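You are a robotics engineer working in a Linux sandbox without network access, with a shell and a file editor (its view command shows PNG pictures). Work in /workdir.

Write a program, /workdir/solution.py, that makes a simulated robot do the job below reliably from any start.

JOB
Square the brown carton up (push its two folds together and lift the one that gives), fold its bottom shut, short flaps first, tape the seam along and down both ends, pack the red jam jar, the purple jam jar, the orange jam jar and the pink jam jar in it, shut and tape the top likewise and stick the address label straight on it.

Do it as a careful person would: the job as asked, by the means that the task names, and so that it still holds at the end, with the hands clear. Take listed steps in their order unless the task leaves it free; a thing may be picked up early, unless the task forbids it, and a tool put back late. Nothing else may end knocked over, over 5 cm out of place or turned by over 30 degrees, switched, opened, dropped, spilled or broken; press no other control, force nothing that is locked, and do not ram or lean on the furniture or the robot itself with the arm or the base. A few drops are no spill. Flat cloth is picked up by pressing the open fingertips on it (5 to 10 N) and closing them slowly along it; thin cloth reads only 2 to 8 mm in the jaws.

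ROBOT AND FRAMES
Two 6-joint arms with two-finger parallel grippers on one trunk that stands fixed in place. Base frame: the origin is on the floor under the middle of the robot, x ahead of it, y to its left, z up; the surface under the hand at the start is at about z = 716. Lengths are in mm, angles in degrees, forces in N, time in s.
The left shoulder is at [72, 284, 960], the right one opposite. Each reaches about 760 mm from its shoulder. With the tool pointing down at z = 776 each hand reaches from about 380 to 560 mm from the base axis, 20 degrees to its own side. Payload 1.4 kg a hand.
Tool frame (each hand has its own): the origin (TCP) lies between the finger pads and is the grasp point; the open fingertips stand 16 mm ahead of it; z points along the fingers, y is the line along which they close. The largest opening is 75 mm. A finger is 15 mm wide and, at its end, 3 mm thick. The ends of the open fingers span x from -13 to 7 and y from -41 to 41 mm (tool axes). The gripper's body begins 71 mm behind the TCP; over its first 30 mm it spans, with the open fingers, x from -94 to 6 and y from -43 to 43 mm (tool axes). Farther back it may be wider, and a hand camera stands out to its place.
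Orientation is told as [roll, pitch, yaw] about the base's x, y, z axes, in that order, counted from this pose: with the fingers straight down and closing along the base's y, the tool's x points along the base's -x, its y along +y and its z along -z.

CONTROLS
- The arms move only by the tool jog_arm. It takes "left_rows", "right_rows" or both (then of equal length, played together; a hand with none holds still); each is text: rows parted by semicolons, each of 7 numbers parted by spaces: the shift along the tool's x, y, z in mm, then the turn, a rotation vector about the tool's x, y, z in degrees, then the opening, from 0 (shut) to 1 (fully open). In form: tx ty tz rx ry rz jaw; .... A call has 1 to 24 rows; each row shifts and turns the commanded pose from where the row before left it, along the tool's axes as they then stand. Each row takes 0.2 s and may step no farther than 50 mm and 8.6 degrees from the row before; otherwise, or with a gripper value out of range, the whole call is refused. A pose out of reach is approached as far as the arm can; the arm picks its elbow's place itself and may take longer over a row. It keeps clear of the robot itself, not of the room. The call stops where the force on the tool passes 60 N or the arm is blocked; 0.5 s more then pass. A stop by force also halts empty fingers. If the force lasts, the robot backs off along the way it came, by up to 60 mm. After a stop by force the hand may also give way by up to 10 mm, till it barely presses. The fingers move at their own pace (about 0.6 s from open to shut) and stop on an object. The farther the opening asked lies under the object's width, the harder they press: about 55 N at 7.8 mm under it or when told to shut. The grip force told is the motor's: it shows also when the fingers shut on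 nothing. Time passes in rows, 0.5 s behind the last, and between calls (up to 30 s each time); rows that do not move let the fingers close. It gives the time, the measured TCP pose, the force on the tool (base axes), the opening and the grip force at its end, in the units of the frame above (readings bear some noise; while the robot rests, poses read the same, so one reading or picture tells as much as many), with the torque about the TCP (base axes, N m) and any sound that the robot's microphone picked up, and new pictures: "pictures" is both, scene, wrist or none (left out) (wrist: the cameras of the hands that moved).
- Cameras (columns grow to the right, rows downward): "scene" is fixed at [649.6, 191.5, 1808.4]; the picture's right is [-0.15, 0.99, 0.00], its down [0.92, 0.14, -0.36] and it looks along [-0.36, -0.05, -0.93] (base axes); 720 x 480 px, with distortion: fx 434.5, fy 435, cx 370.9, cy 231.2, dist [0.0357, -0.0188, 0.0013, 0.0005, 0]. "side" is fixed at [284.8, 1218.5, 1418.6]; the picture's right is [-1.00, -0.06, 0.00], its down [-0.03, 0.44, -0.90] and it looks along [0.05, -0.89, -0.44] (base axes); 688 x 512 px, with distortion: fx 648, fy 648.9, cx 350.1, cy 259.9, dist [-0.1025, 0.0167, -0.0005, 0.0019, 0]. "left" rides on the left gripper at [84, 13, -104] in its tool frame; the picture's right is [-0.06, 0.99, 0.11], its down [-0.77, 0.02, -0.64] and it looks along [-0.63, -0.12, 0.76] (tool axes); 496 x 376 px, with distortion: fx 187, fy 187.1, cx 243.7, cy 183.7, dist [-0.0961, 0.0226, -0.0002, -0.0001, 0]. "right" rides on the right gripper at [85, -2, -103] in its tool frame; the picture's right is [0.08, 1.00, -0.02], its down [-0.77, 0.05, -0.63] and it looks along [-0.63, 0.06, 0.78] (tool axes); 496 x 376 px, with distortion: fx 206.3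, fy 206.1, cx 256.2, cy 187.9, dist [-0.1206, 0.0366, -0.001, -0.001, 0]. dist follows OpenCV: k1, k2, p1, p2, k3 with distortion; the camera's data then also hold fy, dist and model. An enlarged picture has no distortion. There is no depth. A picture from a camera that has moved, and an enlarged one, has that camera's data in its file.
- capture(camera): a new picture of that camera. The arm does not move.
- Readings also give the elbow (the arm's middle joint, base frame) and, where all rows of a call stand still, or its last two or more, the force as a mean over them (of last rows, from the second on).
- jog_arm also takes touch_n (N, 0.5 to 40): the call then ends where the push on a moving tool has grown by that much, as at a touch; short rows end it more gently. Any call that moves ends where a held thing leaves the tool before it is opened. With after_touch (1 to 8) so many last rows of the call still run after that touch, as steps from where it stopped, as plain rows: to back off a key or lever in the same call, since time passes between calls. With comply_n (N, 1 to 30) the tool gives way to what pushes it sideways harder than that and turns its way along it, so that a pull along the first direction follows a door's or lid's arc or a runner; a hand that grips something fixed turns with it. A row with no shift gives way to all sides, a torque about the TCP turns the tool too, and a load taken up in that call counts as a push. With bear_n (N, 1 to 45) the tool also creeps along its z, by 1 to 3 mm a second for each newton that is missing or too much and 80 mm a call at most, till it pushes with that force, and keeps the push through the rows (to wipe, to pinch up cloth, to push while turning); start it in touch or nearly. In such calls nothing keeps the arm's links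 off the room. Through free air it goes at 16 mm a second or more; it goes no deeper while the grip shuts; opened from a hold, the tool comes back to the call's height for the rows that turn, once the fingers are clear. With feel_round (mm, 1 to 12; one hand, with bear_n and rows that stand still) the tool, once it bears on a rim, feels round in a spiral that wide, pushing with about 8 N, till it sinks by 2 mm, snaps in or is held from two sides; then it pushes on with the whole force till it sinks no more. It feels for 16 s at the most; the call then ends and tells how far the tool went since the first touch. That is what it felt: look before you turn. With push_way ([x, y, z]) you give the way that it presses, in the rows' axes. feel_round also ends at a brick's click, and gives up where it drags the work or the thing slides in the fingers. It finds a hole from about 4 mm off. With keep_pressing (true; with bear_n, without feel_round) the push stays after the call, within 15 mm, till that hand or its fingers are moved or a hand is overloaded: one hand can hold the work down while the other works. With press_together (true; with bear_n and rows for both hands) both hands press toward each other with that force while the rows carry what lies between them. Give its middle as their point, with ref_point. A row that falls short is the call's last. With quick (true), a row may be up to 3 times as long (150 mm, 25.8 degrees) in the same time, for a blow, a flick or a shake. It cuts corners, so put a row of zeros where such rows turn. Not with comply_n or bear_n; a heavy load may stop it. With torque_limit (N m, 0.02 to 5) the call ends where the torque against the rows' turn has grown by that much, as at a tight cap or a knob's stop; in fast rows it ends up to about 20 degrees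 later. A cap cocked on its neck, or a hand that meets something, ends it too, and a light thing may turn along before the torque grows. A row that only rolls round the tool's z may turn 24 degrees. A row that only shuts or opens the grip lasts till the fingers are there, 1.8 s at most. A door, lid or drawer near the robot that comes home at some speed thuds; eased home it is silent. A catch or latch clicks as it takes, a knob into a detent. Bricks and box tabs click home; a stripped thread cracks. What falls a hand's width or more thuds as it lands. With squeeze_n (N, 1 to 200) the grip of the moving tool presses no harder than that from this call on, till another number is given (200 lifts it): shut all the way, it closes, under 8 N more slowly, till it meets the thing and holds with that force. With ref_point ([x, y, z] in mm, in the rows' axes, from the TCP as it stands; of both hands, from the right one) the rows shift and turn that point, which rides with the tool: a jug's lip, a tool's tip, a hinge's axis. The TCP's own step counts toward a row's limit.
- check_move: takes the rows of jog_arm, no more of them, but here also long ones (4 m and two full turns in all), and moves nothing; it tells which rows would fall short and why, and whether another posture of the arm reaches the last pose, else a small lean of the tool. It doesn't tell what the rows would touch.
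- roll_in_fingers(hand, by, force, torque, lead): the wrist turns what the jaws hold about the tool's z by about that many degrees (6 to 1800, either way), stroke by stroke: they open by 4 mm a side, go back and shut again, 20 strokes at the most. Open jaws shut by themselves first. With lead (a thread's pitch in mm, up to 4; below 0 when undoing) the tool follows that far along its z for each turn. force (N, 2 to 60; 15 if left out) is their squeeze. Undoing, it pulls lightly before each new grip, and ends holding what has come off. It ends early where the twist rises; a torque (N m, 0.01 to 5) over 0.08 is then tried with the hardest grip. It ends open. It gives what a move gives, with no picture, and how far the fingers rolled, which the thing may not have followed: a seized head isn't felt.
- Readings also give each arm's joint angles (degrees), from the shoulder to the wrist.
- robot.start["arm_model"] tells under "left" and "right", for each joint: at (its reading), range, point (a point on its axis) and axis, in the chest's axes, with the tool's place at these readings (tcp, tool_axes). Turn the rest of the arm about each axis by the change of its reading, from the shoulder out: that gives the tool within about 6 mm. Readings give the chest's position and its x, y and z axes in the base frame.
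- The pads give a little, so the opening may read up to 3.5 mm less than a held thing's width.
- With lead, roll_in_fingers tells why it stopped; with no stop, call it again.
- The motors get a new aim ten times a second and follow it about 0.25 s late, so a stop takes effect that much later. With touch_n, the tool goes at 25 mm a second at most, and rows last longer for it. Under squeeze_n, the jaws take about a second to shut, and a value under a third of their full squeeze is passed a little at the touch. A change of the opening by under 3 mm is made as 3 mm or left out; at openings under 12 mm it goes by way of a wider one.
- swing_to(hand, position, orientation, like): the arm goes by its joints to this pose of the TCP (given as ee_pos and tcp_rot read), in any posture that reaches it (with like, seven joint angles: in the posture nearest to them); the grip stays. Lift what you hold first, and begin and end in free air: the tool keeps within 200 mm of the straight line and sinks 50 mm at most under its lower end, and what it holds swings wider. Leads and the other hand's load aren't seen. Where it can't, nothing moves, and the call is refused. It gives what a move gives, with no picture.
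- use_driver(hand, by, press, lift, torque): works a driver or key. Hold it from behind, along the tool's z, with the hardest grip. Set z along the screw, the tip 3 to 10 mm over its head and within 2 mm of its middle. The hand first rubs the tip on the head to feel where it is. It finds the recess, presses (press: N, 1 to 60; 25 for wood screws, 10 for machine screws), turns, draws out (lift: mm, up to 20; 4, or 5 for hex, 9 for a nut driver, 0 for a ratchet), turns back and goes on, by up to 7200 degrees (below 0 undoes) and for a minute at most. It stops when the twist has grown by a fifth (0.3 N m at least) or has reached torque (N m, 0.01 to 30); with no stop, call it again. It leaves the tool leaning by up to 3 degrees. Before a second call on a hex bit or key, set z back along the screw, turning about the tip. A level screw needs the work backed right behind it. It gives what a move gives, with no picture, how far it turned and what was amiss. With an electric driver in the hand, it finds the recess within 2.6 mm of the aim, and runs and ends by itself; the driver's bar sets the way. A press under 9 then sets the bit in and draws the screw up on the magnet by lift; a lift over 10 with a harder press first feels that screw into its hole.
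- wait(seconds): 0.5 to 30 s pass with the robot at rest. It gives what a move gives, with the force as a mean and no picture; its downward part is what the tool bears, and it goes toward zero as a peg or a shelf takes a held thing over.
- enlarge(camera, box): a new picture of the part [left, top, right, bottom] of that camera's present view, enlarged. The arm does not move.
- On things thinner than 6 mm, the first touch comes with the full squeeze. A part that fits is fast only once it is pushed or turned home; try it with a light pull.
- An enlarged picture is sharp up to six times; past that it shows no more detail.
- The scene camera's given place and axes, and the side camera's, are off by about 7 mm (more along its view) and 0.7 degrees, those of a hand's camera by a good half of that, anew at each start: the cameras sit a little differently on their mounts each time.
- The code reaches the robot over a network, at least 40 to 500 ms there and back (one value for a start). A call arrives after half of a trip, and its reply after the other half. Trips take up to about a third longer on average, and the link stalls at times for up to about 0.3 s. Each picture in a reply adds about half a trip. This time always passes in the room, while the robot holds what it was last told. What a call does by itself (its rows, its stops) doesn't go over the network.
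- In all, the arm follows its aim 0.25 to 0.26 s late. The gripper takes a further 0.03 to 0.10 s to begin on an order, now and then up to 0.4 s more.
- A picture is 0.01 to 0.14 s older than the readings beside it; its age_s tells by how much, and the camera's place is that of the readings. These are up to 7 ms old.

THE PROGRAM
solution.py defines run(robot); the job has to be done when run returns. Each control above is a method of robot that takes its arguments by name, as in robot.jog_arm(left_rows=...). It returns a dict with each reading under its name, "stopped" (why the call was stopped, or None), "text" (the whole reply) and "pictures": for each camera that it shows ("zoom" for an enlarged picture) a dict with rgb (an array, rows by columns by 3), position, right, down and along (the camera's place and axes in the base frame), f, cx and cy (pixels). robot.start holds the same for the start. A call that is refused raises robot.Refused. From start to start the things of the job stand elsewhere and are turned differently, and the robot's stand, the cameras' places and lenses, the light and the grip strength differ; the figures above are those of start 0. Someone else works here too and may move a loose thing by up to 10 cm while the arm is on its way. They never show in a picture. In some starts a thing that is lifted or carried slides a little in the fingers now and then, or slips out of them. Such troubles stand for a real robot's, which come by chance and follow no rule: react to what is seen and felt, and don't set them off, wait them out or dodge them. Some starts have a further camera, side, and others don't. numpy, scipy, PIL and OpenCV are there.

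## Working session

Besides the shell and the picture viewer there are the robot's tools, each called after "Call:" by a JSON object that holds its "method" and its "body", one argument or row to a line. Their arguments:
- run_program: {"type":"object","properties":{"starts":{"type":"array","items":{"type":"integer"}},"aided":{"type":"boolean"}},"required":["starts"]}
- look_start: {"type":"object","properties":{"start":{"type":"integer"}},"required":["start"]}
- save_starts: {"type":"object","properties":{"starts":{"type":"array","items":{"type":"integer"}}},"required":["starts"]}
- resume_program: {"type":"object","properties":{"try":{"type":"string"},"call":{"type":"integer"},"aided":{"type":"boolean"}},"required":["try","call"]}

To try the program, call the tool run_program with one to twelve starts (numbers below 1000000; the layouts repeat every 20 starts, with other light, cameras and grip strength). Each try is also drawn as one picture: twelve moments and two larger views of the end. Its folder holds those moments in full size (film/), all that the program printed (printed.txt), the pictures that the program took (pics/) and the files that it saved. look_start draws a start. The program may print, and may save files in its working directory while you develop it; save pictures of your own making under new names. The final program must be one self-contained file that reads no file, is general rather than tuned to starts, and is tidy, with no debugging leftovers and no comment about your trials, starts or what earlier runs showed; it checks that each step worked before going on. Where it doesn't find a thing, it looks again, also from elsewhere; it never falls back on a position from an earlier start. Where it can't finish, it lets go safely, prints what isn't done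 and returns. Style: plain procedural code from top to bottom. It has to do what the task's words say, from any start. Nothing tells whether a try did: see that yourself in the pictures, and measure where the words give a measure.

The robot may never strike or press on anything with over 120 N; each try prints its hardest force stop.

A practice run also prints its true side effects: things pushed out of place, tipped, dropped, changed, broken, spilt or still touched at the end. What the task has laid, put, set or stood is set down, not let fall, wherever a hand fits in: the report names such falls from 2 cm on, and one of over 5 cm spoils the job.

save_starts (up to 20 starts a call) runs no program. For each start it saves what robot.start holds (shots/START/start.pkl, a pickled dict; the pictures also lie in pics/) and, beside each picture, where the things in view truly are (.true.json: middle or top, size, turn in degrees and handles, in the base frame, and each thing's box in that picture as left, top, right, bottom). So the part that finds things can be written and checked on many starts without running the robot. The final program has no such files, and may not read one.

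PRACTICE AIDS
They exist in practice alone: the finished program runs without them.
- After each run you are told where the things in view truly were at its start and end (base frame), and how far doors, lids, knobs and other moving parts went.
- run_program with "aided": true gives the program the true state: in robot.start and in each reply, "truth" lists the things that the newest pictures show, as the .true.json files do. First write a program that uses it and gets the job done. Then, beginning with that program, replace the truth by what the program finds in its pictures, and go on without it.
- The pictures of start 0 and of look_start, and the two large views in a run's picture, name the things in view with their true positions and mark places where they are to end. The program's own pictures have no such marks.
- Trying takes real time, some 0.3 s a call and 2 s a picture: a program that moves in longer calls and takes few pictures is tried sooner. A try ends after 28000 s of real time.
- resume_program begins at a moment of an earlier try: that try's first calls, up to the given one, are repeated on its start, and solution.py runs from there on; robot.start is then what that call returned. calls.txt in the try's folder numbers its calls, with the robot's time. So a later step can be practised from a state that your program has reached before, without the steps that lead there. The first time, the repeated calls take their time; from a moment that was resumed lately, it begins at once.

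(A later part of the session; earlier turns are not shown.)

```bash
cd /workdir && cat src/c_vision.py
```

```text
# ---------------------------------------------------------------- pictures

def look(robot, camera, around=None, reach=250.0):
    """A picture with all that is needed to measure in it; the scene camera can enlarge the part around a point."""
    if around is None:
        picture = robot.capture(camera=camera)["pictures"][camera]
    else:
        whole = S["scene"]
        pixels = project(whole, around + reach * np.vstack([np.eye(3), -np.eye(3)]) @ whole["axes"].T)
        box = np.clip([pixels.min(axis=0), pixels.max(axis=0)], 0, whole["rgb"].shape[1::-1])
        picture = robot.enlarge(camera=camera, box=[int(edge) for edge in box.ravel()])["pictures"]["zoom"]
    view = {"camera": camera, "rgb": picture["rgb"], "middle": vec(picture["cx"], picture["cy"]),
            "focal": vec(picture["f"], picture.get("fy", picture["f"])), "dist": vec(*picture.get("dist", np.zeros(5))),
            "told": (vec(*picture["position"]), np.column_stack([picture[key] for key in ("right", "down", "along")])),
            "arms": {hand: (motor_angles(hand), opening(hand) / 75) for hand in HANDS}}
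    keep_view(view)  #DEV
    return develop(view)


def camera_pose(view):
    """Where a camera truly was, by what is known of the joints' and the mounts' errors."""
    camera, (eye, A) = view["camera"], view["told"]
    eye, A = eye + A @ S["mount"][camera][:3], A @ from_rotvec(S["mount"][camera][3:])
    if camera in HANDS:
        q = view["arms"][camera][0]
        (told, true), (T, R) = forward(camera, np.array([q, q + misread(camera, q)]))
        eye, A = rectified(camera, eye, A)
        eye, A = true + R @ T.T @ (eye - told), R @ T.T @ A
    return eye, A


def develop(view):
    """Adds the camera's true pose, the arms, and the colours as they differ from the table's."""
    view["eye"], view["axes"] = camera_pose(view)
    spheres = np.vstack([balls(hand, q + misread(hand, q), jaw) for hand, (q, jaw) in view["arms"].items()])
    view["balls"] = spheres[norm(spheres[:, :3] - view["eye"]) > spheres[:, 3] + 30]
    light = np.log(cv2.GaussianBlur(view["rgb"].astype(np.float32), (0, 0), 0.8) + 4)
    hues = np.dstack([light[..., 0] - light[..., 1], light[..., 1] - light[..., 2], light.mean(axis=2)])
    view["tint"] = S["tint"].get(view["camera"], vec(-0.07, 0.2, 4.6))
    seen = sample(hues, project(view, table_grid(np.arange(280, 620, 8), np.arange(-400, 500, 8))))
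    seen = seen[np.abs(seen - view["tint"]) @ vec(1, 0.3, 0.1) < (0.1 if view["camera"] in S["tint"] else 0.3)]
    if len(seen) > 300:
        cool = seen[:, 0] - seen[:, 1] / 3
        view["tint"] = np.median(seen[np.abs(cool - np.percentile(cool, 25)) < 0.04], axis=0)
    view["hues"] = hues - view["tint"]
    return view


def table_grid(xs, ys, height=0.0):
    return np.stack(np.meshgrid(xs, ys, [S["table"] + height], indexing="ij"), axis=-1)[:, :, 0]


def project(view, points):
    """The pixels of points; not a number for those behind the camera or far to its side."""
    d = (points - view["eye"]) @ view["axes"]
    depth = np.where(d[..., 2] > 0.38 * norm(d), d[..., 2], np.nan)
    x, y, (k1, k2, p1, p2, k3) = d[..., 0] / depth, d[..., 1] / depth, view["dist"]
    r = x * x + y * y
    g = 1 + r * (k1 + r * (k2 + r * k3))
    bent = np.stack([x * g + 2 * p1 * x * y + p2 * (r + 2 * x * x), y * g + p1 * (r + 2 * y * y) + 2 * p2 * x * y], axis=-1)
    return view["middle"] + view["focal"] * bent


def sample(image, pixels):
    """An image's values at a grid of pixels; not a number outside it."""
    pixels = np.nan_to_num(pixels, nan=-9).astype(np.float32)
    return cv2.remap(image.astype(np.float32, copy=False), pixels[..., 0], pixels[..., 1], cv2.INTER_LINEAR, borderValue=(np.nan,) * 3)


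def hidden(view, points, spare=3.0):
    """Which points an arm hides."""
    rays, middles = points - view["eye"], view["balls"][:, :3] - view["eye"]
    along = unit(rays) @ middles.T
    nearest = np.clip(along, 0, norm(rays)[..., None])
    return (norm(middles) ** 2 - 2 * along * nearest + nearest ** 2 < (view["balls"][:, 3] + spare) ** 2).any(axis=-1)


def in_sight(view, points):
    pixels = project(view, points)
    return ((pixels > 4) & (pixels < vec(*view["rgb"].shape[1::-1]) - 5)).all(axis=-1) & ~hidden(view, points)


# Each colour test is above zero for its colour.

def brown(hues):
    return np.minimum(hues[..., 0] / 0.35, (hues[..., 0] + hues[..., 1]) / 0.58) - 0.5


def card(hues):
    return np.minimum(brown(hues), 0.65 - hues[..., 1])


def green(hues):
    return np.minimum(0.085 - np.abs(hues[..., 0] - hues[..., 1] / 3), 0.3 - np.abs(hues[..., 1])) * 6


def red(hues):
    return np.minimum(hues[..., 0] - 0.55, hues[..., 0] - hues[..., 1] - 0.48)


def yellow(hues):
    return hues[..., 1] - 0.6


def white(hues):
    return np.minimum(hues[..., 2] - 0.22, 0.3 - np.abs(hues[..., 0] + hues[..., 1]))


# ---------------------------------------------------------------- finding things

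CELL = 4.0
MAP_X, MAP_Y = np.arange(60, 900, CELL), np.arange(-720, 760, CELL)


def from_above(view, colour, height=0.0):
    """A map of the table as if all in view lay at one height: 1 for the colour, -1 for others, 0 where it isn't seen."""
    points = table_grid(MAP_X, MAP_Y, height)
    return (np.nan_to_num(np.clip(8 * colour(sample(view["hues"], project(view, points))), -1, 1)) * ~hidden(view, points)).astype(np.float32)


def stamp(shape, yaw, reach):
    """A shape, given as a function of its own x and y, drawn on the map's cells."""
    x, y = np.mgrid[-reach:reach + 1:CELL, -reach:reach + 1:CELL]
    return shape(x * cos(yaw) + y * sin(yaw), y * cos(yaw) - x * sin(yaw)).astype(np.float32)


def oblong(x, y, length, width):
    return 1.0 * ((np.abs(x) < length / 2) & (np.abs(y) < width / 2))


def best_match(seen, shape, yaws, reach):
    """How well a shape of signed weights fits a map at best (1 is perfect), and its x, y and yaw there."""
    found = []
    for yaw in yaws:
        weights = stamp(shape, yaw, reach)
        _, score, _, (j, i) = cv2.minMaxLoc(cv2.filter2D(seen, -1, weights / np.abs(weights).sum(), borderType=cv2.BORDER_CONSTANT))
        found.append((score, MAP_X[i], MAP_Y[j], yaw))
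    score, *place = max(found)
    return score, vec(*place)


def pierced(view, points, slabs):
    """Which rays from the camera through the points meet a slab."""
    middles, A, halves = slabs
    start = np.einsum("sj,sjk->sk", view["eye"] - middles, A)
    way = np.einsum("nj,sjk->nsk", points - view["eye"], A) + 1e-9
    one, two = (-halves - start) / way, (halves - start) / way
    return (np.maximum(np.minimum(one, two).max(axis=2), 0) < np.maximum(one, two).min(axis=2)).any(axis=1)


def covered(view, slabs, spare=4.0):
    """A map of where slabs hide the table."""
    points = table_grid(MAP_X, MAP_Y)
    return pierced(view, points.reshape(-1, 3), (*slabs[:2], slabs[2] + spare)).reshape(points.shape[:2])


def on_slabs(slabs, which, local):
    return slabs[0][which] + np.einsum("njk,nk->nj", slabs[1][which], local)


def outline_marks(view, colour, slabs, reach):
    """Points on the slabs' outline, each with the nearest edge of the image across it: slab, place on it, normal, pixel."""
    rim = [(k, *(side * np.eye(3)[1 - run]), *np.eye(3)[run], t)
           for k, half in enumerate(slabs[2]) for run in (0, 1) for side in (1, -1)
           for t in np.linspace(-half[run], half[run], 3 + int(half[run] / 4.5))[1:-1]]
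    rim = np.array(rim)
    which, out, run = rim[:, 0].astype(int), rim[:, 1:4], rim[:, 4:7]
    local = out * slabs[2][which] + run * rim[:, 7:]
    across = unit(np.cross(np.einsum("nj,njk->nk", on_slabs(slabs, which, local) - view["eye"], slabs[1][which]), run))
    across *= np.sign((across * out).sum(axis=1))[:, None]
    local[:, 2] = np.sign(across[:, 2]) * slabs[2][which, 2]
    points, beside = on_slabs(slabs, which, local), on_slabs(slabs, which, local + across / 4)
    keep = in_sight(view, points) & ~pierced(view, beside, slabs) & ~pierced(view, on_slabs(slabs, which, local + 5 * across), slabs)
    which, local, run, points, beside = which[keep], local[keep], run[keep], points[keep], beside[keep]
    if not keep.any():
        return which, local, np.zeros((0, 2)), np.zeros((0, 2))
    pixels = project(view, points)
    normal = unit(project(view, on_slabs(slabs, which, local + run)) - pixels)[:, ::-1] * (1, -1)
    normal *= 4 * ((project(view, beside) - pixels) * normal).sum(axis=1)[:, None]
    steps = np.linspace(-reach, reach, 41)
    values = colour(sample(view["hues"], pixels[:, None] + steps[:, None] * normal[:, None]))
    before, after = values[:, :-1], values[:, 1:]
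    edges = np.where((before > 0) & (after <= 0), steps[:-1] + before / (before - after + 1e-9) * reach / 20, np.inf)
    edge = edges[np.arange(len(edges)), np.abs(edges).argmin(axis=1)]
    pixels += np.where(np.isfinite(edge), edge, np.nan)[:, None] * normal
    steps = np.linspace(-4, 4, 17)
    for _ in range(2):
        hues = sample(view["hues"], pixels[:, None] + steps[:, None] * unit(normal)[:, None])
        fall = np.maximum(-np.diff(np.clip(colour(hues) + 0.5, 0, 1.3) * np.exp(hues[..., 2])), 1e-4) ** 3
        pixels += (fall @ (steps[1:] - 0.25) / fall.sum(axis=1))[:, None] * unit(normal)
    return which, local, normal, pixels


def misfit(view, slabs, marks):
    """How many millimetres each mark lies outside its edge."""
    which, local, normal, pixels = marks
    return ((project(view, on_slabs(slabs, which, local)) - pixels) * normal).sum(axis=1) / (normal ** 2).sum(axis=1)


def fit(views, colour, model, guess, doubt, reaches):
    """Fits the numbers of a model of slabs to the outline of a colour. Gives them, their covariance and the share of the outline found."""
    numbers, free = guess.astype(float), np.flatnonzero(doubt)
    for reach in reaches:
        marks = [outline_marks(view, colour, model(numbers), reach) for view in views]

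        def misses(trial):
            slabs = model(trial)
            return np.concatenate([misfit(view, slabs, found) for view, found in zip(views, marks)])

        miss = misses(numbers)
        slopes = np.column_stack([misses(numbers + 0.1 * np.eye(len(guess))[k]) - miss for k in free]) / 0.1
        seen = np.isfinite(slopes).all(axis=1)
        miss, slopes, change = miss[seen], slopes[seen], np.zeros(len(free))
        for width in (reach, reach / 2, reach / 3, reach / 4, reach / 4):
            weighted = slopes.T / (1 + ((miss + slopes @ change) / width) ** 2) ** 2 / (2 + reach)
            cover = np.linalg.inv(weighted @ slopes + np.diag(1 / doubt[free] ** 2))
            change = -cover @ (weighted @ miss + (numbers - guess)[free] / doubt[free] ** 2)
        numbers[free] += change
    draw_fit(views, model(numbers), marks)  #DEV
    return numbers, cover, (np.abs(miss + slopes @ change) < 2.5).sum() / max(len(seen), 12)


# ---------------------------------------------------------------- the carton

# The carton's numbers: the middle of its front wall, its turn (yaw, tip, roll), the angle between its walls,
# and the angles of the bottom flaps and the top flaps on the front, right, back and left wall.
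PLACE, YAW, TIP, ROLL, SKEW, BOTTOM, TOP = slice(0, 3), 3, 4, 5, 6, slice(7, 11), slice(11, 15)
CARD = 3.5
HALF_LONG, HALF_SHORT, HALF_HIGH, FLAP = 101.75, 76.75, 48.2, 76.2


def carton_axes(numbers):
    return about(2, numbers[YAW]) @ about(0, numbers[TIP]) @ about(1, numbers[ROLL])


def carton_slabs(numbers):
    """The four walls and eight flaps as middles, axes and half sizes."""
    skew = numbers[SKEW]
    rise, long, short = vec(cos(skew), 0, sin(skew)), 100 + sin(skew) * CARD / 2, 75 + sin(skew) * CARD / 2
    layer = UP * CARD * max(cos(skew), 0) ** 2
    middles = np.array([0 * X, long * X + short * rise, 2 * short * rise + layer, short * rise - long * X + layer])
    A = about(1, -vec(0, skew, 180, 180 + skew))
    widths, hinges = vec(100, 75, 100, 75), HALF_HIGH - vec(0, 3.8, 0, 3.8)
    slabs = [(middles, A, np.column_stack([widths, hinges, np.full(4, CARD / 2)]))]
    for end, angles in ((-1, numbers[BOTTOM]), (1, numbers[TOP])):
        F = A @ about(0, end * angles)
        slabs.append((middles + end * (hinges[:, None] * Y + FLAP / 2 * F[..., 1]), F,
                      np.column_stack([widths - 3, np.full(4, FLAP / 2), np.full(4, CARD / 2)])))
    middles, A, halves = map(np.concatenate, zip(*slabs))
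    return numbers[PLACE] + middles @ carton_axes(numbers).T, carton_axes(numbers) @ A, halves


def upper_face(numbers):
    """The upper face of the flat carton, as slabs without thickness."""
    middles, A, halves = (part[[2, 3, 6, 7, 10, 11]] for part in carton_slabs(numbers))
    return middles + UP * CARD / 2, A, halves * (1, 1, 0.01)


def find_flat_carton(view):
    """The numbers of the flat carton in a picture of the whole table, or None."""
    score, (x, y, yaw) = best_match(from_above(view, card), lambda x, y: 3 * oblong(x, y, 350, 249) - 2 * oblong(x, y, 382, 281),
                                    np.arange(-150, -30, 3), 240)
    if score < 0.5:
        return None
    guess = np.r_[x - 75 * cos(yaw), y - 75 * sin(yaw), S["table"] + CARD / 2, yaw, 0, 0, 2, np.zeros(8)]
    return fit([view], brown, upper_face, guess, np.r_[20, 20, 0, 5, np.zeros(11)], (16, 10))[0]


# ---------------------------------------------------------------- the other things

# In the tape gun's own axes: x from the handle to the nose, z up as it lies, counted from the middle of the tape's width.
GUN_HEIGHT, HUB, HANDLE, ROLLER = 25.0, vec(37, 11, 0), vec(-91, -17, 0), vec(142, -48, 0)
GUN_BALLS = np.array([(x, -17, 0, 17) for x in range(-145, -20, 24)] + [(37 + 27 * cos(k), 11 + 27 * sin(k), 2, 30) for k in range(0, 360, 45)]
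                     + [(-25, -20, -8, 20), (70, -42, -8, 20), (105, -25, 0, 24), (128, -52, 0, 25), (138, -42, 0, 22)], float)
TRAY_FLOOR, JAR_SHAPE = 5.5, 2.8        # a jar's height over its lid's radius


def joined(*parts):
    return tuple(map(np.concatenate, zip(*parts)))


def slab(middle, A, half):
    return middle[None], A[None], vec(*half)[None]


def disc(middle, radius, A=np.eye(3)):
    return np.tile(middle, (8, 1)), A @ about(2, np.arange(0, 180, 22.5)), np.tile(vec(radius, radius / 5, 0.1), (8, 1))


def lying(place, height):
    """The middle and axes of a thing at x, y and yaw on the table."""
    return vec(*place[:2], S["table"] + height), about(2, place[2])


def gun_red(middle, A):
    return joined(slab(middle + A @ HANDLE, A, (66, 11.5, 10)), disc(middle + A @ (HUB + 25 * UP), 36.5, A))


def gun_boxes(place):
    middle, A = lying(place, GUN_HEIGHT)
    return [(middle + A @ at, A, half) for at, half in ((HANDLE, vec(68, 14, 16)), (HUB, vec(52, 52, 33)), (vec(115, -40, 0), vec(40, 32, 28)))]


def find_gun(robot, view):
    def shape(x, y):
        off = np.hypot(x - HUB[0], y - HUB[1])
        return 1.5 * (off < 36) - 0.5 * (off < 52) + 2 * oblong(x + 91, y + 17, 130, 24) - 0.5 * oblong(x + 91, y + 17, 150, 56)

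    score, place = best_match(from_above(view, red, 38), shape, np.arange(-180, 180, 5), 172)
    if score > 0.45:
        near = look(robot, "scene", lying(place, 30)[0], 190) if view["camera"] == "scene" else view
        place, _, share = fit([near], red, lambda x: gun_red(*lying(x, GUN_HEIGHT)), place, vec(10, 10, 5), (10, 5, 3))
        log("gun", fm(place, 1), "%.2f %.2f" % (score, share))  #DEV
        return place if share > 0.5 else None


def find_label(robot, view):
    score, place = best_match(from_above(view, white, 75), lambda x, y: 1.7 * oblong(x, y, 114, 76) - 0.7 * oblong(x, y, 146, 112),
                              np.arange(-85, 95, 5), 96)
    if score > 0.45:
        near = look(robot, "scene", lying(place, 75)[0], 120) if view["camera"] == "scene" else view
        place, _, share = fit([near], white, lambda x: slab(*lying(x, 75), (57, 38, 0.1)), place, vec(10, 10, 5), (8, 4, 3))
        log("label", fm(place, 1), "%.2f %.2f" % (score, share))  #DEV
        return place if share > 0.5 else None


def feeder_boxes(place):
    middle, A = lying(place, 75)
    return [(middle + A @ vec(26, 0, -38), A, vec(60, 61, 38)), (middle, A, vec(57, 38, 1))]


def tray_boxes(place):
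    return [(*lying(place, 8), vec(place[3], place[3], 16) / 2)]


def find_tray(_, view):
    seen = -from_above(view, green, 10) * (S["on table"] > 0)
    seen[covered(view, carton_slabs(S["carton"])) | (MAP_Y > 100)] = -1
    found = []
    for size in range(172, 220, 8):
        score, place = best_match(seen, lambda x, y: 4 * oblong(x, y, size, size) - 3 * oblong(x, y, size + 28, size + 28), np.arange(-45, 45, 3), 168)
        found.append((score, *place, size - 8))
    log("tray", fm(max(found), 2))  #DEV
    return vec(*max(found)[1:]) if max(found)[0] > 0.5 else None


def find_lids(view, around, reach, heights=(74,), radii=np.arange(21, 28, 0.5)):
    """The round edges of a lid's size near a place, as x, y, z and radius, the clearest first."""
    steps, (x, y), found = np.arange(-reach, reach + 1.0), np.mgrid[-30:31, -30:31], []
    for height in heights:
        points = table_grid(around[0] + steps, around[1] + steps, height)
        light = cv2.GaussianBlur(np.log(sample(view["rgb"], project(view, points)) + 10), (0, 0), 0.6)
        edges = np.nan_to_num(((np.gradient(light, axis=0) + 1j * np.gradient(light, axis=1)) ** 2).sum(axis=2))
        edges /= np.abs(edges) + 0.01
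        for radius in radii:
            ring = np.exp(-(np.hypot(x, y) - radius) ** 2 + 2j * np.arctan2(y, x))
            score = (cv2.filter2D(edges.real, -1, ring.real) + cv2.filter2D(edges.imag, -1, ring.imag)) / np.abs(ring).sum()
            peaks = (score > 0.48) & (score == cv2.dilate(score, np.ones((9, 9))))
            found += [(value, *point, radius) for value, point in zip(score[peaks], points[peaks])]
    lids = []
    for value, *lid in sorted(found, reverse=True):
        if all(norm(known[:2] - lid[:2]) > 40 for known in lids):
            log("lid %.2f" % value, fm(lid, 1))  #DEV
            lids.append(vec(*lid))
    return lids


def largest_patch(mask):
    """The corners, in x and y, of the hull round a map's largest patch."""
    patch = max(cv2.findContours(mask.astype(np.uint8), cv2.RETR_EXTERNAL, cv2.CHAIN_APPROX_SIMPLE)[0], key=cv2.contourArea, default=None)
    if patch is None or cv2.contourArea(patch) * CELL ** 2 < 12000:
        return np.zeros((0, 2))
    return cv2.approxPolyDP(cv2.convexHull(patch), 2, True)[:, 0, ::-1] * CELL + (MAP_X[0], MAP_Y[0])


def find_placard(view, known):
    """A box that holds the placard, leaning back from the line of its foot."""
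    pale = from_above(view, lambda hues: np.minimum(hues[..., 0] - hues[..., 1] / 3 - 0.05, -yellow(hues))) > 0
    pale &= ~known & (S["on table"] > 8) & (MAP_X > 500)[:, None]
    corners = largest_patch(cv2.morphologyEx(cv2.medianBlur(pale.astype(np.uint8), 7), cv2.MORPH_OPEN, np.ones((7, 7))))
    sides = [(one, two) for one, two in zip(corners, np.roll(corners, 1, axis=0)) if abs(one[1] - two[1]) > 180]
    if not sides:
        return [(vec(800, 0, S["table"]), np.eye(3), vec(200, 600, 280))]
    one, two = sorted(min(sides, key=lambda side: side[0][0] + side[1][0]), key=lambda corner: corner[1])
    A = about(2, atan(*(two - one)[::-1]) - 90) @ about(1, 15)
    return [(vec(*(one + two) / 2, S["table"]) + A @ vec(60, 0, 150), A, vec(60, norm(two - one) / 2 + 15, 150))]


def find_cloth(view):
    corners = largest_patch((from_above(view, yellow) > 0) & (S["on table"] > 0) & (MAP_X > 500)[:, None])
    if len(corners) < 3:
        return []
    middle, size, yaw = cv2.minAreaRect(corners.astype(np.float32))
    return [(*lying((*middle, yaw), 8), vec(*size, 16) / 2)]


def find_bench():
    """A box for the higher furniture that begins at the table's right end."""
    top = table_grid(MAP_X, MAP_Y)[S["on table"] > 0]
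    right, left = (top[np.abs(top[:, 1] - y) < CELL, 0].min() for y in (-250, 350))
    A = about(2, atan(right - left, 600))
    return [(A @ vec(400, (top @ A)[:, 1].min() - 295, S["table"]), A, vec(700, 300, 175))]


def distance_inside(mask):
    inner, outer = (cv2.distanceTransform(part.astype(np.uint8), cv2.DIST_L2, 5) for part in (mask, ~mask))
    return (inner - outer) * CELL


def on_map(chart, points):
    i, j = (np.clip(np.rint((points[..., k] - axis[0]) / CELL).astype(int), 0, len(axis) - 1) for k, axis in enumerate((MAP_X, MAP_Y)))
    return chart[i, j]


def find_table(view):
    """A map of how far each place lies inside the table's edge."""
    bare = cv2.medianBlur(from_above(view, green), 3) > 0
    count, labels, sizes, _ = cv2.connectedComponentsWithStats(cv2.morphologyEx(bare.astype(np.uint8), cv2.MORPH_OPEN, np.ones((3, 3))))
    middle = np.unique(labels[(MAP_X > 300) & (MAP_X < 650)][:, np.abs(MAP_Y) < 380])
    bare = np.isin(labels, [k for k in middle if k and sizes[k, cv2.CC_STAT_AREA] > 300])
    hull = cv2.fillConvexPoly(np.zeros(bare.shape, np.uint8), cv2.convexHull(np.argwhere(bare)[:, ::-1].astype(np.int32)), 1)
    return distance_inside(hull > 0)
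```

```bash
cd /workdir && cat src/d_survey.py src/e_plan.py dev/devlib2.py
```

```text
# ---------------------------------------------------------------- getting to know the arms

def survey_postures(hand, view, count=12):
    """Postures far apart from each other, on the hand's own side, from which its camera sees the flat carton."""
    side = 1 if hand == "left" else -1
    q = np.random.default_rng(1).uniform((-60, -15, 40, -78, 25, -112), (60, 85, 165, 78, 155, 112), (30000, 6))
    spheres = balls(hand, q)
    q = q[(room(spheres).min(axis=0) > 40) & ((side * spheres[..., 1] - spheres[..., 3]).min(axis=1) > 45)]
    p, R = forward(hand, view["arms"][hand][0])
    eye, A = R.T @ (view["eye"] - p), R.T @ view["axes"]
    angles = np.arange(0, 360, 15)
    rim = np.column_stack([75 + np.clip(250 * cos(angles), -180, 180), np.clip(180 * sin(angles), -130, 130), 0 * angles])
    rim = S["carton"][PLACE] + rim @ carton_axes(S["carton"]).T
    sights = []
    for p, R, spheres in zip(*forward(hand, q), balls(hand, q)):
        trial = dict(view, eye=p + R @ eye, axes=R @ A, balls=spheres[:16])
        away = trial["eye"] - rim.mean(axis=0)
        sights.append(in_sight(trial, rim).mean() - max(0, 0.55 - unit(away)[2]) * 3 - max(0, norm(away) - 480) / 300)
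    q = q[np.array(sights) >= min(0.78, np.sort(sights)[-60])]
    scaled, chosen = q / vec(25, 25, 30, 40, 35, 70), [0]
    for _ in range(count):
        chosen.append(norm(scaled[:, None] - scaled[chosen]).min(axis=1).argmax())
    return sorted(q[chosen[1:]], key=lambda one: one[5])


def sighting(view):
    """The flat carton's pose in a camera's own axes, with the weights that its six numbers deserve, or None."""
    doubt = np.r_[30, 30, 30, 5, 5, 5, np.zeros(9)]
    numbers, cover, share = fit([develop(view)], brown, upper_face, S["carton"], doubt, (60, 30, 15, 8, 4, 4))
    log("sight", view["n"], view["camera"], fm((numbers - S["carton"])[:6], 1), fm(np.sqrt(np.diag(cover)), 1), "%.2f" % share)  #DEV
    if share < 0.6:
        return None
    A, arm = carton_axes(numbers), np.radians(numbers[PLACE] - view["eye"])
    spin, wobble = np.eye(6), np.eye(6)
    spin[3:, 3:], wobble[:3, 3:] = A[:, [2, 0, 1]], np.cross(arm, np.eye(3))
    cover = 2 * spin @ cover @ spin.T + wobble * vec(0.7, 0.7, 0.7, 0.15, 0.15, 0.15) ** 2 @ wobble.T * (view["camera"] in HANDS)
    return view, (numbers[PLACE] - view["eye"]) @ view["axes"], view["axes"].T @ A, np.linalg.inv(np.linalg.cholesky(cover))


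def calibrate(views):
    """Finds the arms' and the cameras' errors that make all pictures agree on the flat carton. Gives the pictures that do."""
    sightings = [found for found in map(sighting, views) if found]
    # For each arm: the joints' offsets, the base's shift and tilt, the camera's shift and turn. Then the scene camera's, and the hand cameras' scale.
    usual = np.r_[np.tile(np.r_[0, 0.25, 0.3, np.zeros(7), -0.7, np.zeros(6)], 2), np.zeros(6), 1.008]
    spread = np.r_[np.tile(np.repeat([0.5, 2.2, 20, 0.3, 3, 0.25], [3, 3, 3, 2, 3, 3]), 2), 4, 4, 10, 0.45, 0.45, 0.45, 0.01]

    def misses(x):
        parts = [(x[4:] - usual) / spread]
        S["carton"][:4], S["mount"]["scene"] = x[:4], x[38:44]
        for hand, arm in zip(HANDS, x[4:38].reshape(2, -1)):
            S["offsets"][hand], S["mount"][hand] = arm[:6], arm[11:]
            S["base"][hand] = BASE[hand] + arm[6:9], from_rotvec(vec(*arm[9:11], 0))
            ahead = BASE[hand] + vec(280, 0, -100)
            parts.append((forward(hand, joints(hand, *rectified(hand, ahead, DOWN_POSE)) + arm[:6])[0] - ahead - 3 * UP) / 4)
        for view, place, A, weights in sightings:
            eye, C = camera_pose(view)
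            parts.append(weights @ np.r_[eye + C @ place * x[44] ** (view["camera"] in HANDS) - x[:3], rotvec(C @ A @ about(2, -x[3]))])
        return np.concatenate(parts)

    solved = least_squares(misses, np.r_[S["carton"][:4], usual], loss="soft_l1", f_scale=2.0, ftol=1e-4, x_scale=np.r_[5, 5, 5, 1, spread])
    left_over = norm(misses(solved.x)[len(usual) + 6:].reshape(-1, 6))
    S["table"] = S["carton"][2] - CARD / 2
    log("calib", fm(S["carton"][:4], 1), fm(left_over), "scale %.3f" % solved.x[44], *[fm(a, 1) for a in solved.x[4:38].reshape(2, -1)])  #DEV
    return [view for (view, *_), miss in zip(sightings, left_over) if miss < 8]


def overview(robot):
    """A picture of the whole table, with the arms out of the way."""
    swing(robot, aside("left"), aside("right"))
    S["scene"] = look(robot, "scene")
    return S["scene"]


def look_down(robot, hand, point):
    """A picture from a hand's camera, held high and looking toward a place."""
    way = unit((point - BASE[hand]) * (1, 1, 0))
    swing(robot, **{hand: tip(hand, vec(*(BASE[hand] + 300 * way)[:2], S["table"] + 270), lean(way, 5, -way))})
    return look(robot, hand)


def search(robot, name, finder, hand, view=None):
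    """What a finder gives: from the picture at hand, else from a clear overview, else from a hand's camera."""
    side = 1 if hand == "left" else -1
    for take in (lambda: view or look(robot, "scene"), lambda: overview(robot),
                 lambda: look_down(robot, hand, vec(450, 150 * side, 0)), lambda: look_down(robot, hand, vec(450, 450 * side, 0))):
        found = finder(robot, take())
        if found is not None:
            return found
    raise Trouble("the %s was not found" % name)


def get_to_know_arms(robot):
    """Looks at the flat carton from many postures, which shows the arms' and cameras' errors and the table's height."""
    S["things"] = {"low things": [(vec(500, 0, 700), np.eye(3), vec(500, 900, 130))], "placard": [(vec(900, 0, 700), np.eye(3), vec(320, 900, 320))],
                   "bench": [(vec(300, -900, 700), np.eye(3), vec(600, 440, 200))]}
    grip(robot, 0.0, 0.0)
    for _ in range(3):
        S["carton"] = search(robot, "carton", lambda _, view: find_flat_carton(view), "left", overview(robot))
        middle = S["carton"][PLACE] + 75 * carton_axes(S["carton"])[:, 0]
        views = [look(robot, "scene", middle, 260)]
        for pair in zip(*[survey_postures(hand, look(robot, hand)) for hand in HANDS]):
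            swing(robot, *[(*forward(hand, q), 0.0) for hand, q in zip(HANDS, pair)])
            S["reading"] = robot.wait(seconds=0.5)
            views += [look(robot, hand) for hand in HANDS]
        calibrate(views)
        good = calibrate(views)
        tints = {camera: [view["tint"] for view in good if view["camera"] == camera] for camera in S["mount"]}
        if tints["scene"] and min(len(tints[hand]) for hand in HANDS) >= 8:
            S["tint"] = {camera: np.median(seen, axis=0) for camera, seen in tints.items()}
            return
    raise Trouble("the pictures of the carton do not agree")


def find_jars(robot, view, count):
    """The lids of the jars that are still to be packed; their size tells their height."""
    tray = lying(S["tray"], 40)[0]
    near = look(robot, "scene", tray, 210) if view["camera"] == "scene" else view
    lids = find_lids(near, tray, 210)
    if len(lids) >= count:
        return find_lids(near, tray, 210, [TRAY_FLOOR + JAR_SHAPE * np.mean(lids[:count], axis=0)[3]])[:count]


def jar_boxes(lids):
    return [(lid[:3] - UP * 37, about(2, yaw), vec(27, 12, 37)) for lid in lids for yaw in (0, 45, 90, 135)]


def take_stock(robot):
    """Finds all things on the table."""
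    view = overview(robot)
    S["on table"] = find_table(view)
    S["gun"] = search(robot, "tape gun", find_gun, "left", view)
    S["label"] = search(robot, "label", find_label, "left", view)
    S["tray"] = search(robot, "tray", find_tray, "right", view)
    S["lids"] = search(robot, "set of jars", lambda robot, view: find_jars(robot, view, 4), "right", view)
    S["things"] = {"gun": gun_boxes(S["gun"]), "feeder": feeder_boxes(S["label"]), "tray": tray_boxes(S["tray"]), "jars": jar_boxes(S["lids"])}
    known = covered(view, joined(carton_slabs(S["carton"]), *[slab(*box) for boxes in S["things"].values() for box in boxes]), 10)
    S["things"].update(placard=find_placard(view, known), cloth=find_cloth(view), bench=find_bench())


# ---------------------------------------------------------------- choosing places

def grid(*ranges):
    return np.stack(np.meshgrid(*ranges, indexing="ij"), axis=-1).reshape(-1, len(ranges)).astype(float)


def placed(places, local):
    """Balls given in a thing's own axes, for each x, y and yaw of it on the table."""
    middles = local[:, :3] @ about(2, -places[..., 2]) + (places * (1, 1, 0) + UP * S["table"])[..., None, :]
    return np.concatenate([middles, np.broadcast_to(local[:, 3:], middles.shape[:-1] + (1,))], axis=-1)


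def leeway(places, bulk, holds, but=()):
    """For each place of a thing, the least room left round its bulk and round the hands at their holds (hand, TCP, axes, opening, slack).
    Degrees to a joint's limit count like millimetres."""
    least = room(placed(places, bulk), but)[1:].min(axis=0)
    for hand, p, R, jaw, slack in holds:
        A = about(2, places[:, 2])
        q = joints(hand, places * (1, 1, 0) + UP * S["table"] + A @ p, A @ R)
        least = np.minimum(least, np.minimum(q - LOWEST - SPARE, HIGHEST - q - SPARE.clip(0, 8)).min(axis=1) + 10 + slack)
        hopeful = least > -25
        least[hopeful] = np.minimum(least[hopeful], room(balls(hand, q[hopeful], jaw), but)[1:].min(axis=0))
    return least

import pickle, os, json, time, zlib
from PIL import Image
DEV = {"n": 0, "t0": time.time(), "draw": False, "keep": True, "k": 0, "truth": []}
np.set_printoptions(precision=1, suppress=True, linewidth=200)


def log(*a):
    with open("log.txt", "a") as fh:
        print("[%d]" % DEV["n"], *a, file=fh)


class Counting:
    def __init__(self, robot):
        self._r = robot
        self.start = robot.start
        self.Refused = robot.Refused

    def __getattr__(self, name):
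        f = getattr(self._r, name)

        def g(**k):
            r = f(**k)
            DEV["n"] += 1
            if "truth" in r:
                DEV["truth"] = r["truth"]
            for line in r["text"].split("\n"):
                if name in ("jog_arm", "wait") and not line.startswith(("left_", "right_", "clock", "chest", "left joints", "right joints", "stops so")):
                    log("   >>", line[:200])
            return r
        return g


def save_state():
    os.makedirs("state", exist_ok=True)
    s = dict(S)
    s["reading"] = {k: v for k, v in S["reading"].items() if k not in ("pictures", "truth")}
    if "scene" in s:
        s["scene"] = {k: v for k, v in s["scene"].items() if k != "hues"}
        s["scene"]["rgb"] = s["scene"]["rgb"][:, :, :0]
    pickle.dump(s, open("state/%d.pkl" % DEV["n"], "wb"))


def after_call(reply):
    with open("moves.pkl", "ab") as fh:
        pickle.dump((DEV["n"], reply["clock"], {h: (S["sent"][h], motor_angles(h), S["aim"][h], DEV["tracks"].get(h)) for h in HANDS}, DEV["truth"]), fh)
    save_state()


def begin(robot, resume=None):
    robot = Counting(robot)
    if resume:
        n = max(k for k in (int(f[:-4]) for f in os.listdir("/workdir/runs/%s/state" % resume[0])) if k <= resume[1])
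        S.update(pickle.load(open("/workdir/runs/%s/state/%d.pkl" % (resume[0], n), "rb")))
        DEV["n"] = resume[1]
    DEV["truth"] = robot.start.get("truth", [])
    return robot


def keep_view(view):
    view["n"] = DEV["n"]
    if DEV["keep"]:
        os.makedirs("views", exist_ok=True)
        v = dict(view, rgb=cv2.imencode(".jpg", view["rgb"], [cv2.IMWRITE_JPEG_QUALITY, 97, cv2.IMWRITE_JPEG_SAMPLING_FACTOR, cv2.IMWRITE_JPEG_SAMPLING_FACTOR_444])[1], truth=DEV["truth"])
        pickle.dump(v, open("views/%03d_%s.pkl" % (DEV["n"], view["camera"]), "wb"))


def load_view(path):
    v = pickle.load(open(path, "rb"))
    v["rgb"] = cv2.imdecode(v["rgb"], 1)
    return develop(v)


def draw_fit(views, slabs, marks):
    if not DEV["draw"]:
        return
    os.makedirs("my", exist_ok=True)
    for view, (which, local, normal, pixels) in zip(views, marks):
        im = view["rgb"].copy()
        for m, A, h in zip(*slabs):
            ring = np.vstack([np.linspace(a, b, 8) for a, b in (((1, 1, 0), (1, -1, 0)), ((1, -1, 0), (-1, -1, 0)), ((-1, -1, 0), (-1, 1, 0)), ((-1, 1, 0), (1, 1, 0)))])
            uv = project(view, m + (ring * h) @ A.T)
            if np.isfinite(uv).all():
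                cv2.polylines(im, [(uv * 8).astype(np.int32)], False, (255, 255, 255), 1, cv2.LINE_AA, 3)
        for p, e in zip(pixels, misfit(view, slabs, (which, local, normal, pixels))):
            if np.isfinite(p).all():
                cv2.circle(im, tuple(int(round(x)) for x in p), 2, (0, 255, 0) if abs(e) < 2.5 else (255, 0, 255), -1)
        Image.fromarray(im).save("my/%03d_%s.jpg" % (view["n"], view["camera"]), quality=85)


def check_tracks(tracks):
    DEV["tracks"] = {h: t[:, :6].astype(np.float32) for h, t in tracks.items()}
    B = {h: balls(h, tracks[h][:, 6:12], tracks[h][-1, 12]) if h in tracks else balls(h, S["aim"][h][:6], S["aim"][h][6]) for h in HANDS}
    for h, t in tracks.items():
        m = margin(t[1:, :6])
        if m.min() <= 0:
            log("   !! LIMIT", h, m.argmin(), "/", len(t), t[1 + m.argmin(), 6:12])
        g = box_gap(B[h], *BEAM)
        if g.min() < 5:
            log("   !! BEAM", h, g.argmin(), "/", len(t), round(g.min()))
    g = balls_gap(B["left"], B["right"])
    if g.min() < 5:
        log("   !! ARMS", g.argmin(), "/", len(g), round(g.min()))


def truth(name):
    for t in DEV["truth"]:
        if t["name"] == name:
            return t


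def fm(v, d=0):
    return "(" + ",".join("%.*f" % (d, x + 0.0) for x in v) + ")"


PARTS = ['brown carton'] + ['brown carton %s wall' % w for w in ('right', 'back', 'left')] + ['brown carton %s %s flap' % (w, e) for e in ('bottom', 'top') for w in ('front', 'right', 'back', 'left')]


def true_carton(T=None, guess=None):
    """Carton numbers from the truth (missing flaps keep the guess)."""
    T = {t["name"]: t for t in (DEV["truth"] if T is None else T)}
    x = np.array(S["carton"] if guess is None else guess, float)
    for i, n in enumerate(PARTS):
        if n in T and "now" in T[n]:
            if i > 3: x[3 + i] = T[n]["now"]
            else: x[SKEW] = 180 - T[n]["now"] if i == 2 else T[n]["now"]
    k = [i for i, n in enumerate(PARTS) if n in T]
    if len(k) < 4: return x * np.nan
    x[:6] = least_squares(lambda y: (carton_slabs(np.r_[y, x[6:]])[0][k] - [T[PARTS[i]]["centre"] for i in k]).ravel().tolist() + [y[5] * .05], x[:6]).x
    return x
```

```bash
cd /workdir && cat dev/steps.py
```

```text
def tip(hand, point, R, jaw=None, push=None, at=(0, 0, 16)):
    """A waypoint that puts a point of the hand at a place, pushing with a force. The tool leans off R if the reach needs it."""
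    at = vec(*at)

    def lack(A):
        q, margin = joints(hand, point - A @ at, A)
        return np.sum(np.maximum(np.maximum(LIMITS[:, 0] + SPARE - q, q - LIMITS[:, 1] + 5), 0) ** 2) + min(margin, 0) ** 2

    for _ in range(40):
        now = lack(R)
        if now < 0.5:
            break
        R = turn([now - lack(turn(e, 0.1) @ R) for e in np.eye(3)], 1.5) @ R
    p = point - R @ at
    return (p, R, jaw) if push is None else (*pushing(hand, p, R, push, at), jaw)


SPARE = vec(5, 5, 25, 5, 5, 5)


def lean(way, angle, x):
    return axes(unit(way) * sin(angle) - UP * cos(angle), x=x)


PARK = {"left": (vec(330, 380, 980), lean(vec(1, 0, 0), 15, vec(-1, 0, 0))), "right": (vec(330, -380, 980), lean(vec(1, 0, 0), 15, vec(-1, 0, 0)))}


def stand_up(robot):
    c, B = true_box('bottom')
    at, G = vec(-101.75, -22, 104), axes(vec(0, sin(60), -cos(60)), x=vec(0, -1, 0))
    p, R = c + B @ at, B @ G
    swing(robot, right=(p - R[:, 2] * 110 - B[:, 0] * 60, R, 0.9))
    move(robot, right=[(p - R[:, 2] * 90,), (p,)], step=15)
    grip(robot, right=0)
    bshow('pinched')
    goal, E = vec(446, -38, S['table'] + 124), turn(UP, 16)
    spin = rotvec(E @ B.T)
    way = []
    for k in np.linspace(0, 1, 15):
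        A = from_rotvec(spin * k) @ B
        m = c + (goal - c) * k
        m[2] = S['table'] + np.interp(k, [0, 0.7, 1], [4, 4, 14]) + np.abs(A[2]) @ vec(104, 79, 125)
        way.append((m + A @ at, A @ G))
    move(robot, right=way, step=15)
    bshow('turned')
    p, R = goal + E @ at, E @ G
    move(robot, right=(p + UP * 3,), step=8)
    bshow('down')
    grip(robot, right=0.6)
    move(robot, right=tip('right', p - R[:, 2] * 50 + UP * 20, R), step=15)
    bshow('free')


def flap_point(hinge, out, angle, radius):
    return hinge + (UP * cos(angle) - out * sin(angle)) * radius + facing(out, angle) * 3 + UP * 4


def facing(out, angle):
    return out * cos(angle) + UP * sin(angle)


def sweep(first, last):
    return np.linspace(first, last, 2 + int(abs(last - first) / 8))


def opposed(left, right, squeeze):
    """Waypoints for two fingers (point, axes, opening, downward force, place on the hand) that squeeze along one line."""
    line = unit((right[0] - left[0]) * (1, 1, 0)) * squeeze
    return [tip(h, point, R, jaw, s * line - UP * down, *at) for h, s, (point, R, jaw, down, *at) in zip(HANDS, (1, -1), (left, right))]


def both(robot, pairs, **options):
    return move(robot, left=[p[0] for p in pairs], right=[p[1] for p in pairs], **options)


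def sink(robot, hand, height, most):
    """Presses the fingertips down to a height, with no more than so many newtons. Gives the force that it took."""
    for _ in range(4):
        p, R = pose(hand)
        point, down = p + 16 * R[:, 2], -felt(hand)[2]
        if point[2] < height + 3 or down > most - 2:
            break
        move(robot, **{hand: tip(hand, vec(*point[:2], max(height, point[2] - 12)), R, push=-UP * min(down + 1, most - 4))})
    return -felt(hand)[2]


def true_up(robot, c, B, skew):
    a, b, _ = B.T
    across = b * sin(skew) + a * cos(skew)
    RL, RR = lean(-b, 28, b), lean(turn(UP, 22) @ a, 45, -b)
    outer = (0, 40 * np.sign(RL[:, 1] @ a), 16)
    far, near = c + a * 104 + across * 35 + UP * 100, c - a * 104 - across * 40 + UP * 100
    at = lambda out, up=0: opposed((far + a * out + UP * up, RL, 1.0, 0, outer), (near - a * out + UP * up, RR, 0.0, 0), 0)
    swing(robot, *at(35, 55))
    both(robot, [at(35), at(-32)], step=12)
    bshow('squeezed')
    both(robot, [at(25), at(35, 55)], step=12)
    bshow('trued')


def fold_short(robot, end, c, B):
    a, b, _ = B.T
    RL, RR = lean(-b, 28, b), lean(turn(UP, 22) @ a, 45, -b)
    outer = (0, 40 * np.sign(RL[:, 1] @ a), 16)
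    far, near = c + B @ vec(101.75, 20, 44.4), c + B @ vec(-101.75, -12, 44.4)

    def at(k, f, out=0, up=0):
        lead = min(k * 1.25, 98)
        return opposed((flap_point(far, a, k, 62) + a * out + UP * up, RL, 1.0, f * sin(k), outer),
                       (flap_point(near, -a, lead, 58) - a * out + UP * up, RR, 0.0, f * sin(lead)), f * cos(k))
    swing(robot, *at(0, 0, 40, 50))
    both(robot, [at(0, 0, 40)] + [at(k, min(k / 8, 4)) for k in sweep(0, 40)], step=12)
    bshow('short', end)
    both(robot, [at(k, min(k / 8, 4)) for k in sweep(40, 96)], step=12)
    bshow('short', end)
    sink(robot, 'right', c[2] + 42, 12)
    sink(robot, 'left', c[2] + 44, 18)
    move(robot, right=[at(90, 0, 20, 40)[1], at(90, 0, 60, 110)[1]])
    sink(robot, 'left', c[2] + 38, 22)
    bshow('one hand', end)
    assert truth('brown carton right %s flap' % end)['now'] > 75


def fold_long(robot, end, c, B, flare):
    a, b, _ = B.T
    p, R = pose('left')
    hold = p + 16 * R[:, 2]
    down = -felt('left')[2]
    RL, RR = lean(-b, 38, -a), lean(turn(UP, -25) @ b, 38, -a)
    left = lambda k, f, off=0: (flap_point(c + B @ vec(0, 76.75, 48.2), b, k, 54) + off, RL, 0.0, f * sin(k))
    right = lambda k, f, off=0: (flap_point(c + B @ vec(0, -76.75, 48.2), -b, k, 56) + off, RR, 0.0, f * sin(k))
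    swing(robot, right=tip('right', *right(flare, 0, -b * 35 + UP * 55)[:3]))
    move(robot, right=tip('right', *right(flare, 0, -b * 30)[:3]))
    ks = [(k, np.clip((k - flare) / 6, 0, 5)) for k in sweep(flare, 45)]
    both(robot, [opposed((hold, R, 1.0, down), right(k, f), f * cos(k)) for k, f in ks], step=12)
    bshow('right', end)
    assert truth('brown carton back %s flap' % end)['now'] > 30
    out = [(c + B @ vec(0, 35, 100), R, 1.0, 0), (c + B @ vec(0, 70, 165), R, 1.0, 0), left(0, 0, b * 35 + UP * 60), left(0, 0, b * 30)]
    both(robot, [opposed(o, right(k, 7), 0) for o, k in zip(out, (50, 60, 78, 88))], step=15)
    robot.capture(camera='scene'); bshow('out', end)
    both(robot, [opposed(left(k, min(k / 5, 7)), right(88, 9), min(k / 5, 5) * cos(k)) for k in sweep(0, 92)], step=12)
    bshow('left', end)
    w = turn(UP, 78) @ a
    RH = lean(w, 48, w)
    span = lambda k, f, off=0: tip('right', flap_point(c + B @ vec(30, -76.75, 48.2), -b, k, 76) + off, RH, 0.0, -f * facing(-b, k), (-10, 0, 7))
    move(robot, *opposed(left(92, 11), right(90, 7), 0))
    robot.wait(seconds=6)
    move(robot, right=[tip('right', *right(k, 0, UP * (90 - k) / 3)[:3]) for k in (75, 60, 45)], step=12)
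    swing(robot, right=span(48, 0, UP * 12))
    robot.capture(camera='scene')
    c, B = true_box(end)
    snap(robot, 'edge', 'right')
    move(robot, right=[span(k, (k - 45) / 8) for k in sweep(50, 90)] + [span(90, 16)], step=12)
    snap(robot, 'hold', 'right')
    bshow('straddle', end)
    move(robot, left=tip('left', *left(90, 0, UP * 70 + b * 60)[:3]))
    bshow('held', end)
    assert truth('brown carton front %s flap' % end)['now'] > 75


ROLLER = vec(141.5, -50.5, 0)


def true_gun():
    t = truth('red tape gun')
    return vec(*t['centre']) - UP * 5, turn(UP, t['yaw'])


def turn_gun(robot, spot, yaw):
    g, G = vec(457, 305, 750), turn(UP, -5)
    at, A = vec(-66, -17, -2), axes(vec(sin(10), 0, -cos(10)), x=vec(-1, 0, 0))
    swing(robot, left=(g + G @ at + UP * 80, G @ A, 0.7))
    move(robot, left=(g + G @ at,), step=15)
    grip(robot, left=0)
    E = turn(UP, yaw)
    p = vec(*spot, g[2]) + E @ at
    move(robot, left=[(g + G @ at + UP * 30,), (p + UP * 30, E @ A), (p,)], step=12, degrees=6)
    grip(robot, left=0.7)
    move(robot, left=(p + UP * 80,))


def take_gun(robot):
    robot.capture(camera='left')
    g, G = true_gun()
    at, A = vec(-44, -17, -3), axes(vec(sin(8), 0, -cos(8)), x=vec(1, 0, 0))
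    swing(robot, left=(g + G @ at + UP * 80, G @ A, 0.7))
    move(robot, left=(g + G @ at,), step=15)
    grip(robot, left=0)
    S['roller'], S['Rg'], S['rest'] = A.T @ (ROLLER - at), A, S['aim']['left']
    move(robot, left=(g + G @ at + UP * 240,), step=20)


def gun_at(roller, t, beta, push=(0, 0, 0)):
    gx, gy = -UP * sin(beta) - t * cos(beta), UP * cos(beta) - t * sin(beta)
    R = np.column_stack([gx, gy, np.cross(gx, gy)]) @ S['Rg']
    return pushing('left', *pushing('left', roller - R @ S['roller'], R, UP * 4, (60, 0, 0)), vec(*push), S['roller'])


def quarter_turn(robot, pivot, az, height, goal, jaw, tell):
    """Takes the carton between the hands by its long walls and gives it a quarter turn."""
    def at(middle, az, part, out, squeeze, up=0):
        a, b, _ = turn(UP, az).T
        RL, RR = turn(b, 85 * part - 30) @ lean(-b, 47, -a), turn(b, 58 * part - 66) @ lean(b, 45, -a)
        return opposed((middle + b * (78.5 + out) + UP * up, RL, jaw, -0.45 * (squeeze > 0)),
                       (middle - b * (78.5 + out) + UP * up + tell('err'), RR, 0.0, -0.45 * (squeeze > 0)), squeeze)
    swing(robot, *at(pivot, az, 0, 40, 0, 120))
    both(robot, [at(pivot, az, 0, 30, 0), at(pivot, az, 0, 0, 0), at(pivot, az, 0, 0, 7)], step=10)
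    tell('clamped')
    ahead = turn(UP, goal[2])[:, 0] * 40
    high = vec(*goal[:2], S['table'] + 195) - ahead
    both(robot, [at(vec(*pivot[:2], high[2]), az, 0.1, 0, 7), at(high, goal[2], 0.1, 0, 7)], step=12)
    tell('lifted')
    both(robot, [at(high, goal[2], k, 0, 7) for k in np.linspace(0.1, 1, 12)], step=12, degrees=5)
    tell('turned')
    low = vec(*goal[:2], S['table'] + height - 4)
    both(robot, [at(low, goal[2], 1, 0, 7)], step=8)
    tell('down')
    both(robot, [at(low, goal[2], 1, 0, 0), at(low, goal[2], 1, 30, 0, 8), at(low, goal[2], 0.7, 40, 0, 150)], step=12)
    tell('free')


def shift_box(robot, pivot, az, goal):
    def at(middle, az, out, squeeze, up=0):
        a, b, _ = turn(UP, az).T
        return opposed((middle + b * (78.5 + out) + UP * up, lean(-b, 42, -a), 0.0, -0.45 * (squeeze > 0)),
                       (middle - b * (78.5 + out) + UP * up, turn(b, -25) @ lean(b, 42, -a), 0.0, -0.45 * (squeeze > 0)), squeeze)
    swing(robot, *at(pivot, az, 35, 0, 130))
    end = vec(*goal[:2], pivot[2])
    both(robot, [at(pivot, az, 25, 0), at(pivot, az, 0, 0), at(pivot, az, 0, 6), at(pivot, az, 0, 6, 8), at(end, goal[2], 0, 6, 8), at(end, goal[2], 0, 6),
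                 at(end, goal[2], 0, 0), at(end, goal[2], 25, 0), at(end, goal[2], 35, 0, 130)], step=12)


def pack_jar(robot, top, others, c, B, x, y):
    best = None
    for yaw in range(-180, 180, 10):
        R = axes(-UP, x=vec(cos(yaw), sin(yaw), 0))
        p, R, _ = tip('right', top - UP * 3, R, at=(0, 0, 0))
        room = min([np.linalg.norm((top + s * 40 * R[:, 1] - o)[:2]) for s in (1, -1) for o in others] + [55])
        score = room - abs(joints('right', p, R)[0][5] - np.sign(y) * -90) / 30 + 200 * -R[2, 2]
        if best is None or score > best[0]:
            best = (score, p, R)
    _, p, R = best
    swing(robot, right=tip('right', p + UP * 70, R, 1.0, at=(0, 0, 0)))
    snap(robot, 'jar', 'right')
    move(robot, right=(p, R), step=12)
    grip(robot, right=0)
    show('gripped')
    G = axes(-UP, x=B[:, 1] * np.sign(y))
    spot = c + B @ vec(x, y, 0)
    high = S['table'] + 265
    move(robot, right=[tip('right', vec(p[0], p[1], z), R, at=(0, 0, 0)) for z in (p[2] + 90, high)])
    swing(robot, right=tip('right', vec(*spot[:2], high), G, at=(0, 0, 0)), step=30)
    snap(robot, 'over', 'right')
    low = S['table'] + 7.5 + 65 - 3
    down = [tip('right', vec(*spot[:2], z), G, push=UP * 2, at=(0, 0, 0)) for z in np.linspace(high, low, 8)]
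    move(robot, right=down, step=12)
    bshow('in', 'top')
    snap(robot, 'in', 'side', c + UP * 90, 200)
    grip(robot, right=0.85)
    move(robot, right=down[::-1], step=15)
    bshow('out', 'top')
    print([(fm(B.T @ (t['centre'] - c)), t['tilt']) for t in DEV['truth'] if t['name'] == 'jam jar'])


def tape(robot, end, c, B):
    a, b, _ = B.T
    def offs():
        robot.capture(camera='left')
        r = true_roller(); p, R = pose('left')
        return r[0] - (p + R @ S['roller'])
    off = vec(0, 0, 0)
    g = lambda x, z, beta, f=(0, 0, 0), y=0: gun_at(c + B @ vec(x, y, z) - off, a, beta, B @ vec(*f))
    swing(robot, left=g(-60, 100, 78, y=170), step=25)
    move(robot, left=[g(-100, 90, 82, y=60), g(-130, 80, 82)], step=15)
    rshow('near', c, B); off = offs()
    assert not move(robot, left=[g(-130, 5, 82), g(-115.5, 5, 82, (5, 0, 0))], step=8)
    rshow('press', c, B)
    move(robot, left=[g(-115.5, 40, 82, (5, 0, 0.5)), g(-115.5, 50, 82, (3, 0, 0.5)), g(-112, 64, 82, (0.5, 0, 0.5)), g(-95, 64, 82, (0.5, 0, 0)),
                      g(-92, 62, 82, (0.5, 0, -6)), g(-20, 62, 76, (0.5, 0, -6))], step=6)
    rshow('half', c, B)
    w = turn(UP, 78) @ a
    p, R = pose('right'); h = p + R @ vec(-10, 0, 7)
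    H = lambda x, y, z, f: tip('right', h + B @ vec(x, y, z), lean(w, 48, w), 0.0, -UP * f, (-10, 0, 7))
    move(robot, right=[H(0, 0, 0, 0), H(0, 0, 15, 0), H(-30, -55, 15, 0), H(-30, -55, 0, 0), H(-30, -55, 0, 14)], step=8)
    move(robot, left=[g(x, 62, beta, (0.5, 0, -6)) for x, beta in ((30, 65), (70, 48), (100, 32))], step=10, degrees=3)
    rshow('along', c, B); off = offs()
    move(robot, left=[g(115, 62, 30, (0.5, 0, -2)), g(128, 58, 30, (0.5, 0, 0)), g(128, 38, 30), g(115.5, 35, 32, (-6, 0, -0.5)), g(115.5, -3, 32, (-6, 0, -0.5))], step=8)
    rshow('wall', c, B)
    move(robot, left=g(115.5, -3, 54, (-6, 0, -0.5)), step=8, degrees=3)
    move(robot, left=[g(115.5, 5, 50), g(140, 10, 45), g(140, 100, 45)], step=8)
    p, R = pose('right')
    move(robot, right=[(p, R), tip('right', p + UP * 70 - b * 50, R)], step=12)
    move(robot, left=g(20, 150, 60, y=170), step=25)


def put_gun(robot):
    p, R, _ = S['rest']
    swing(robot, left=(p + UP * 200, R), step=25)
    move(robot, left=(p, R), step=15)
    grip(robot, left=0.7)
    move(robot, left=(p + UP * 150,))
```

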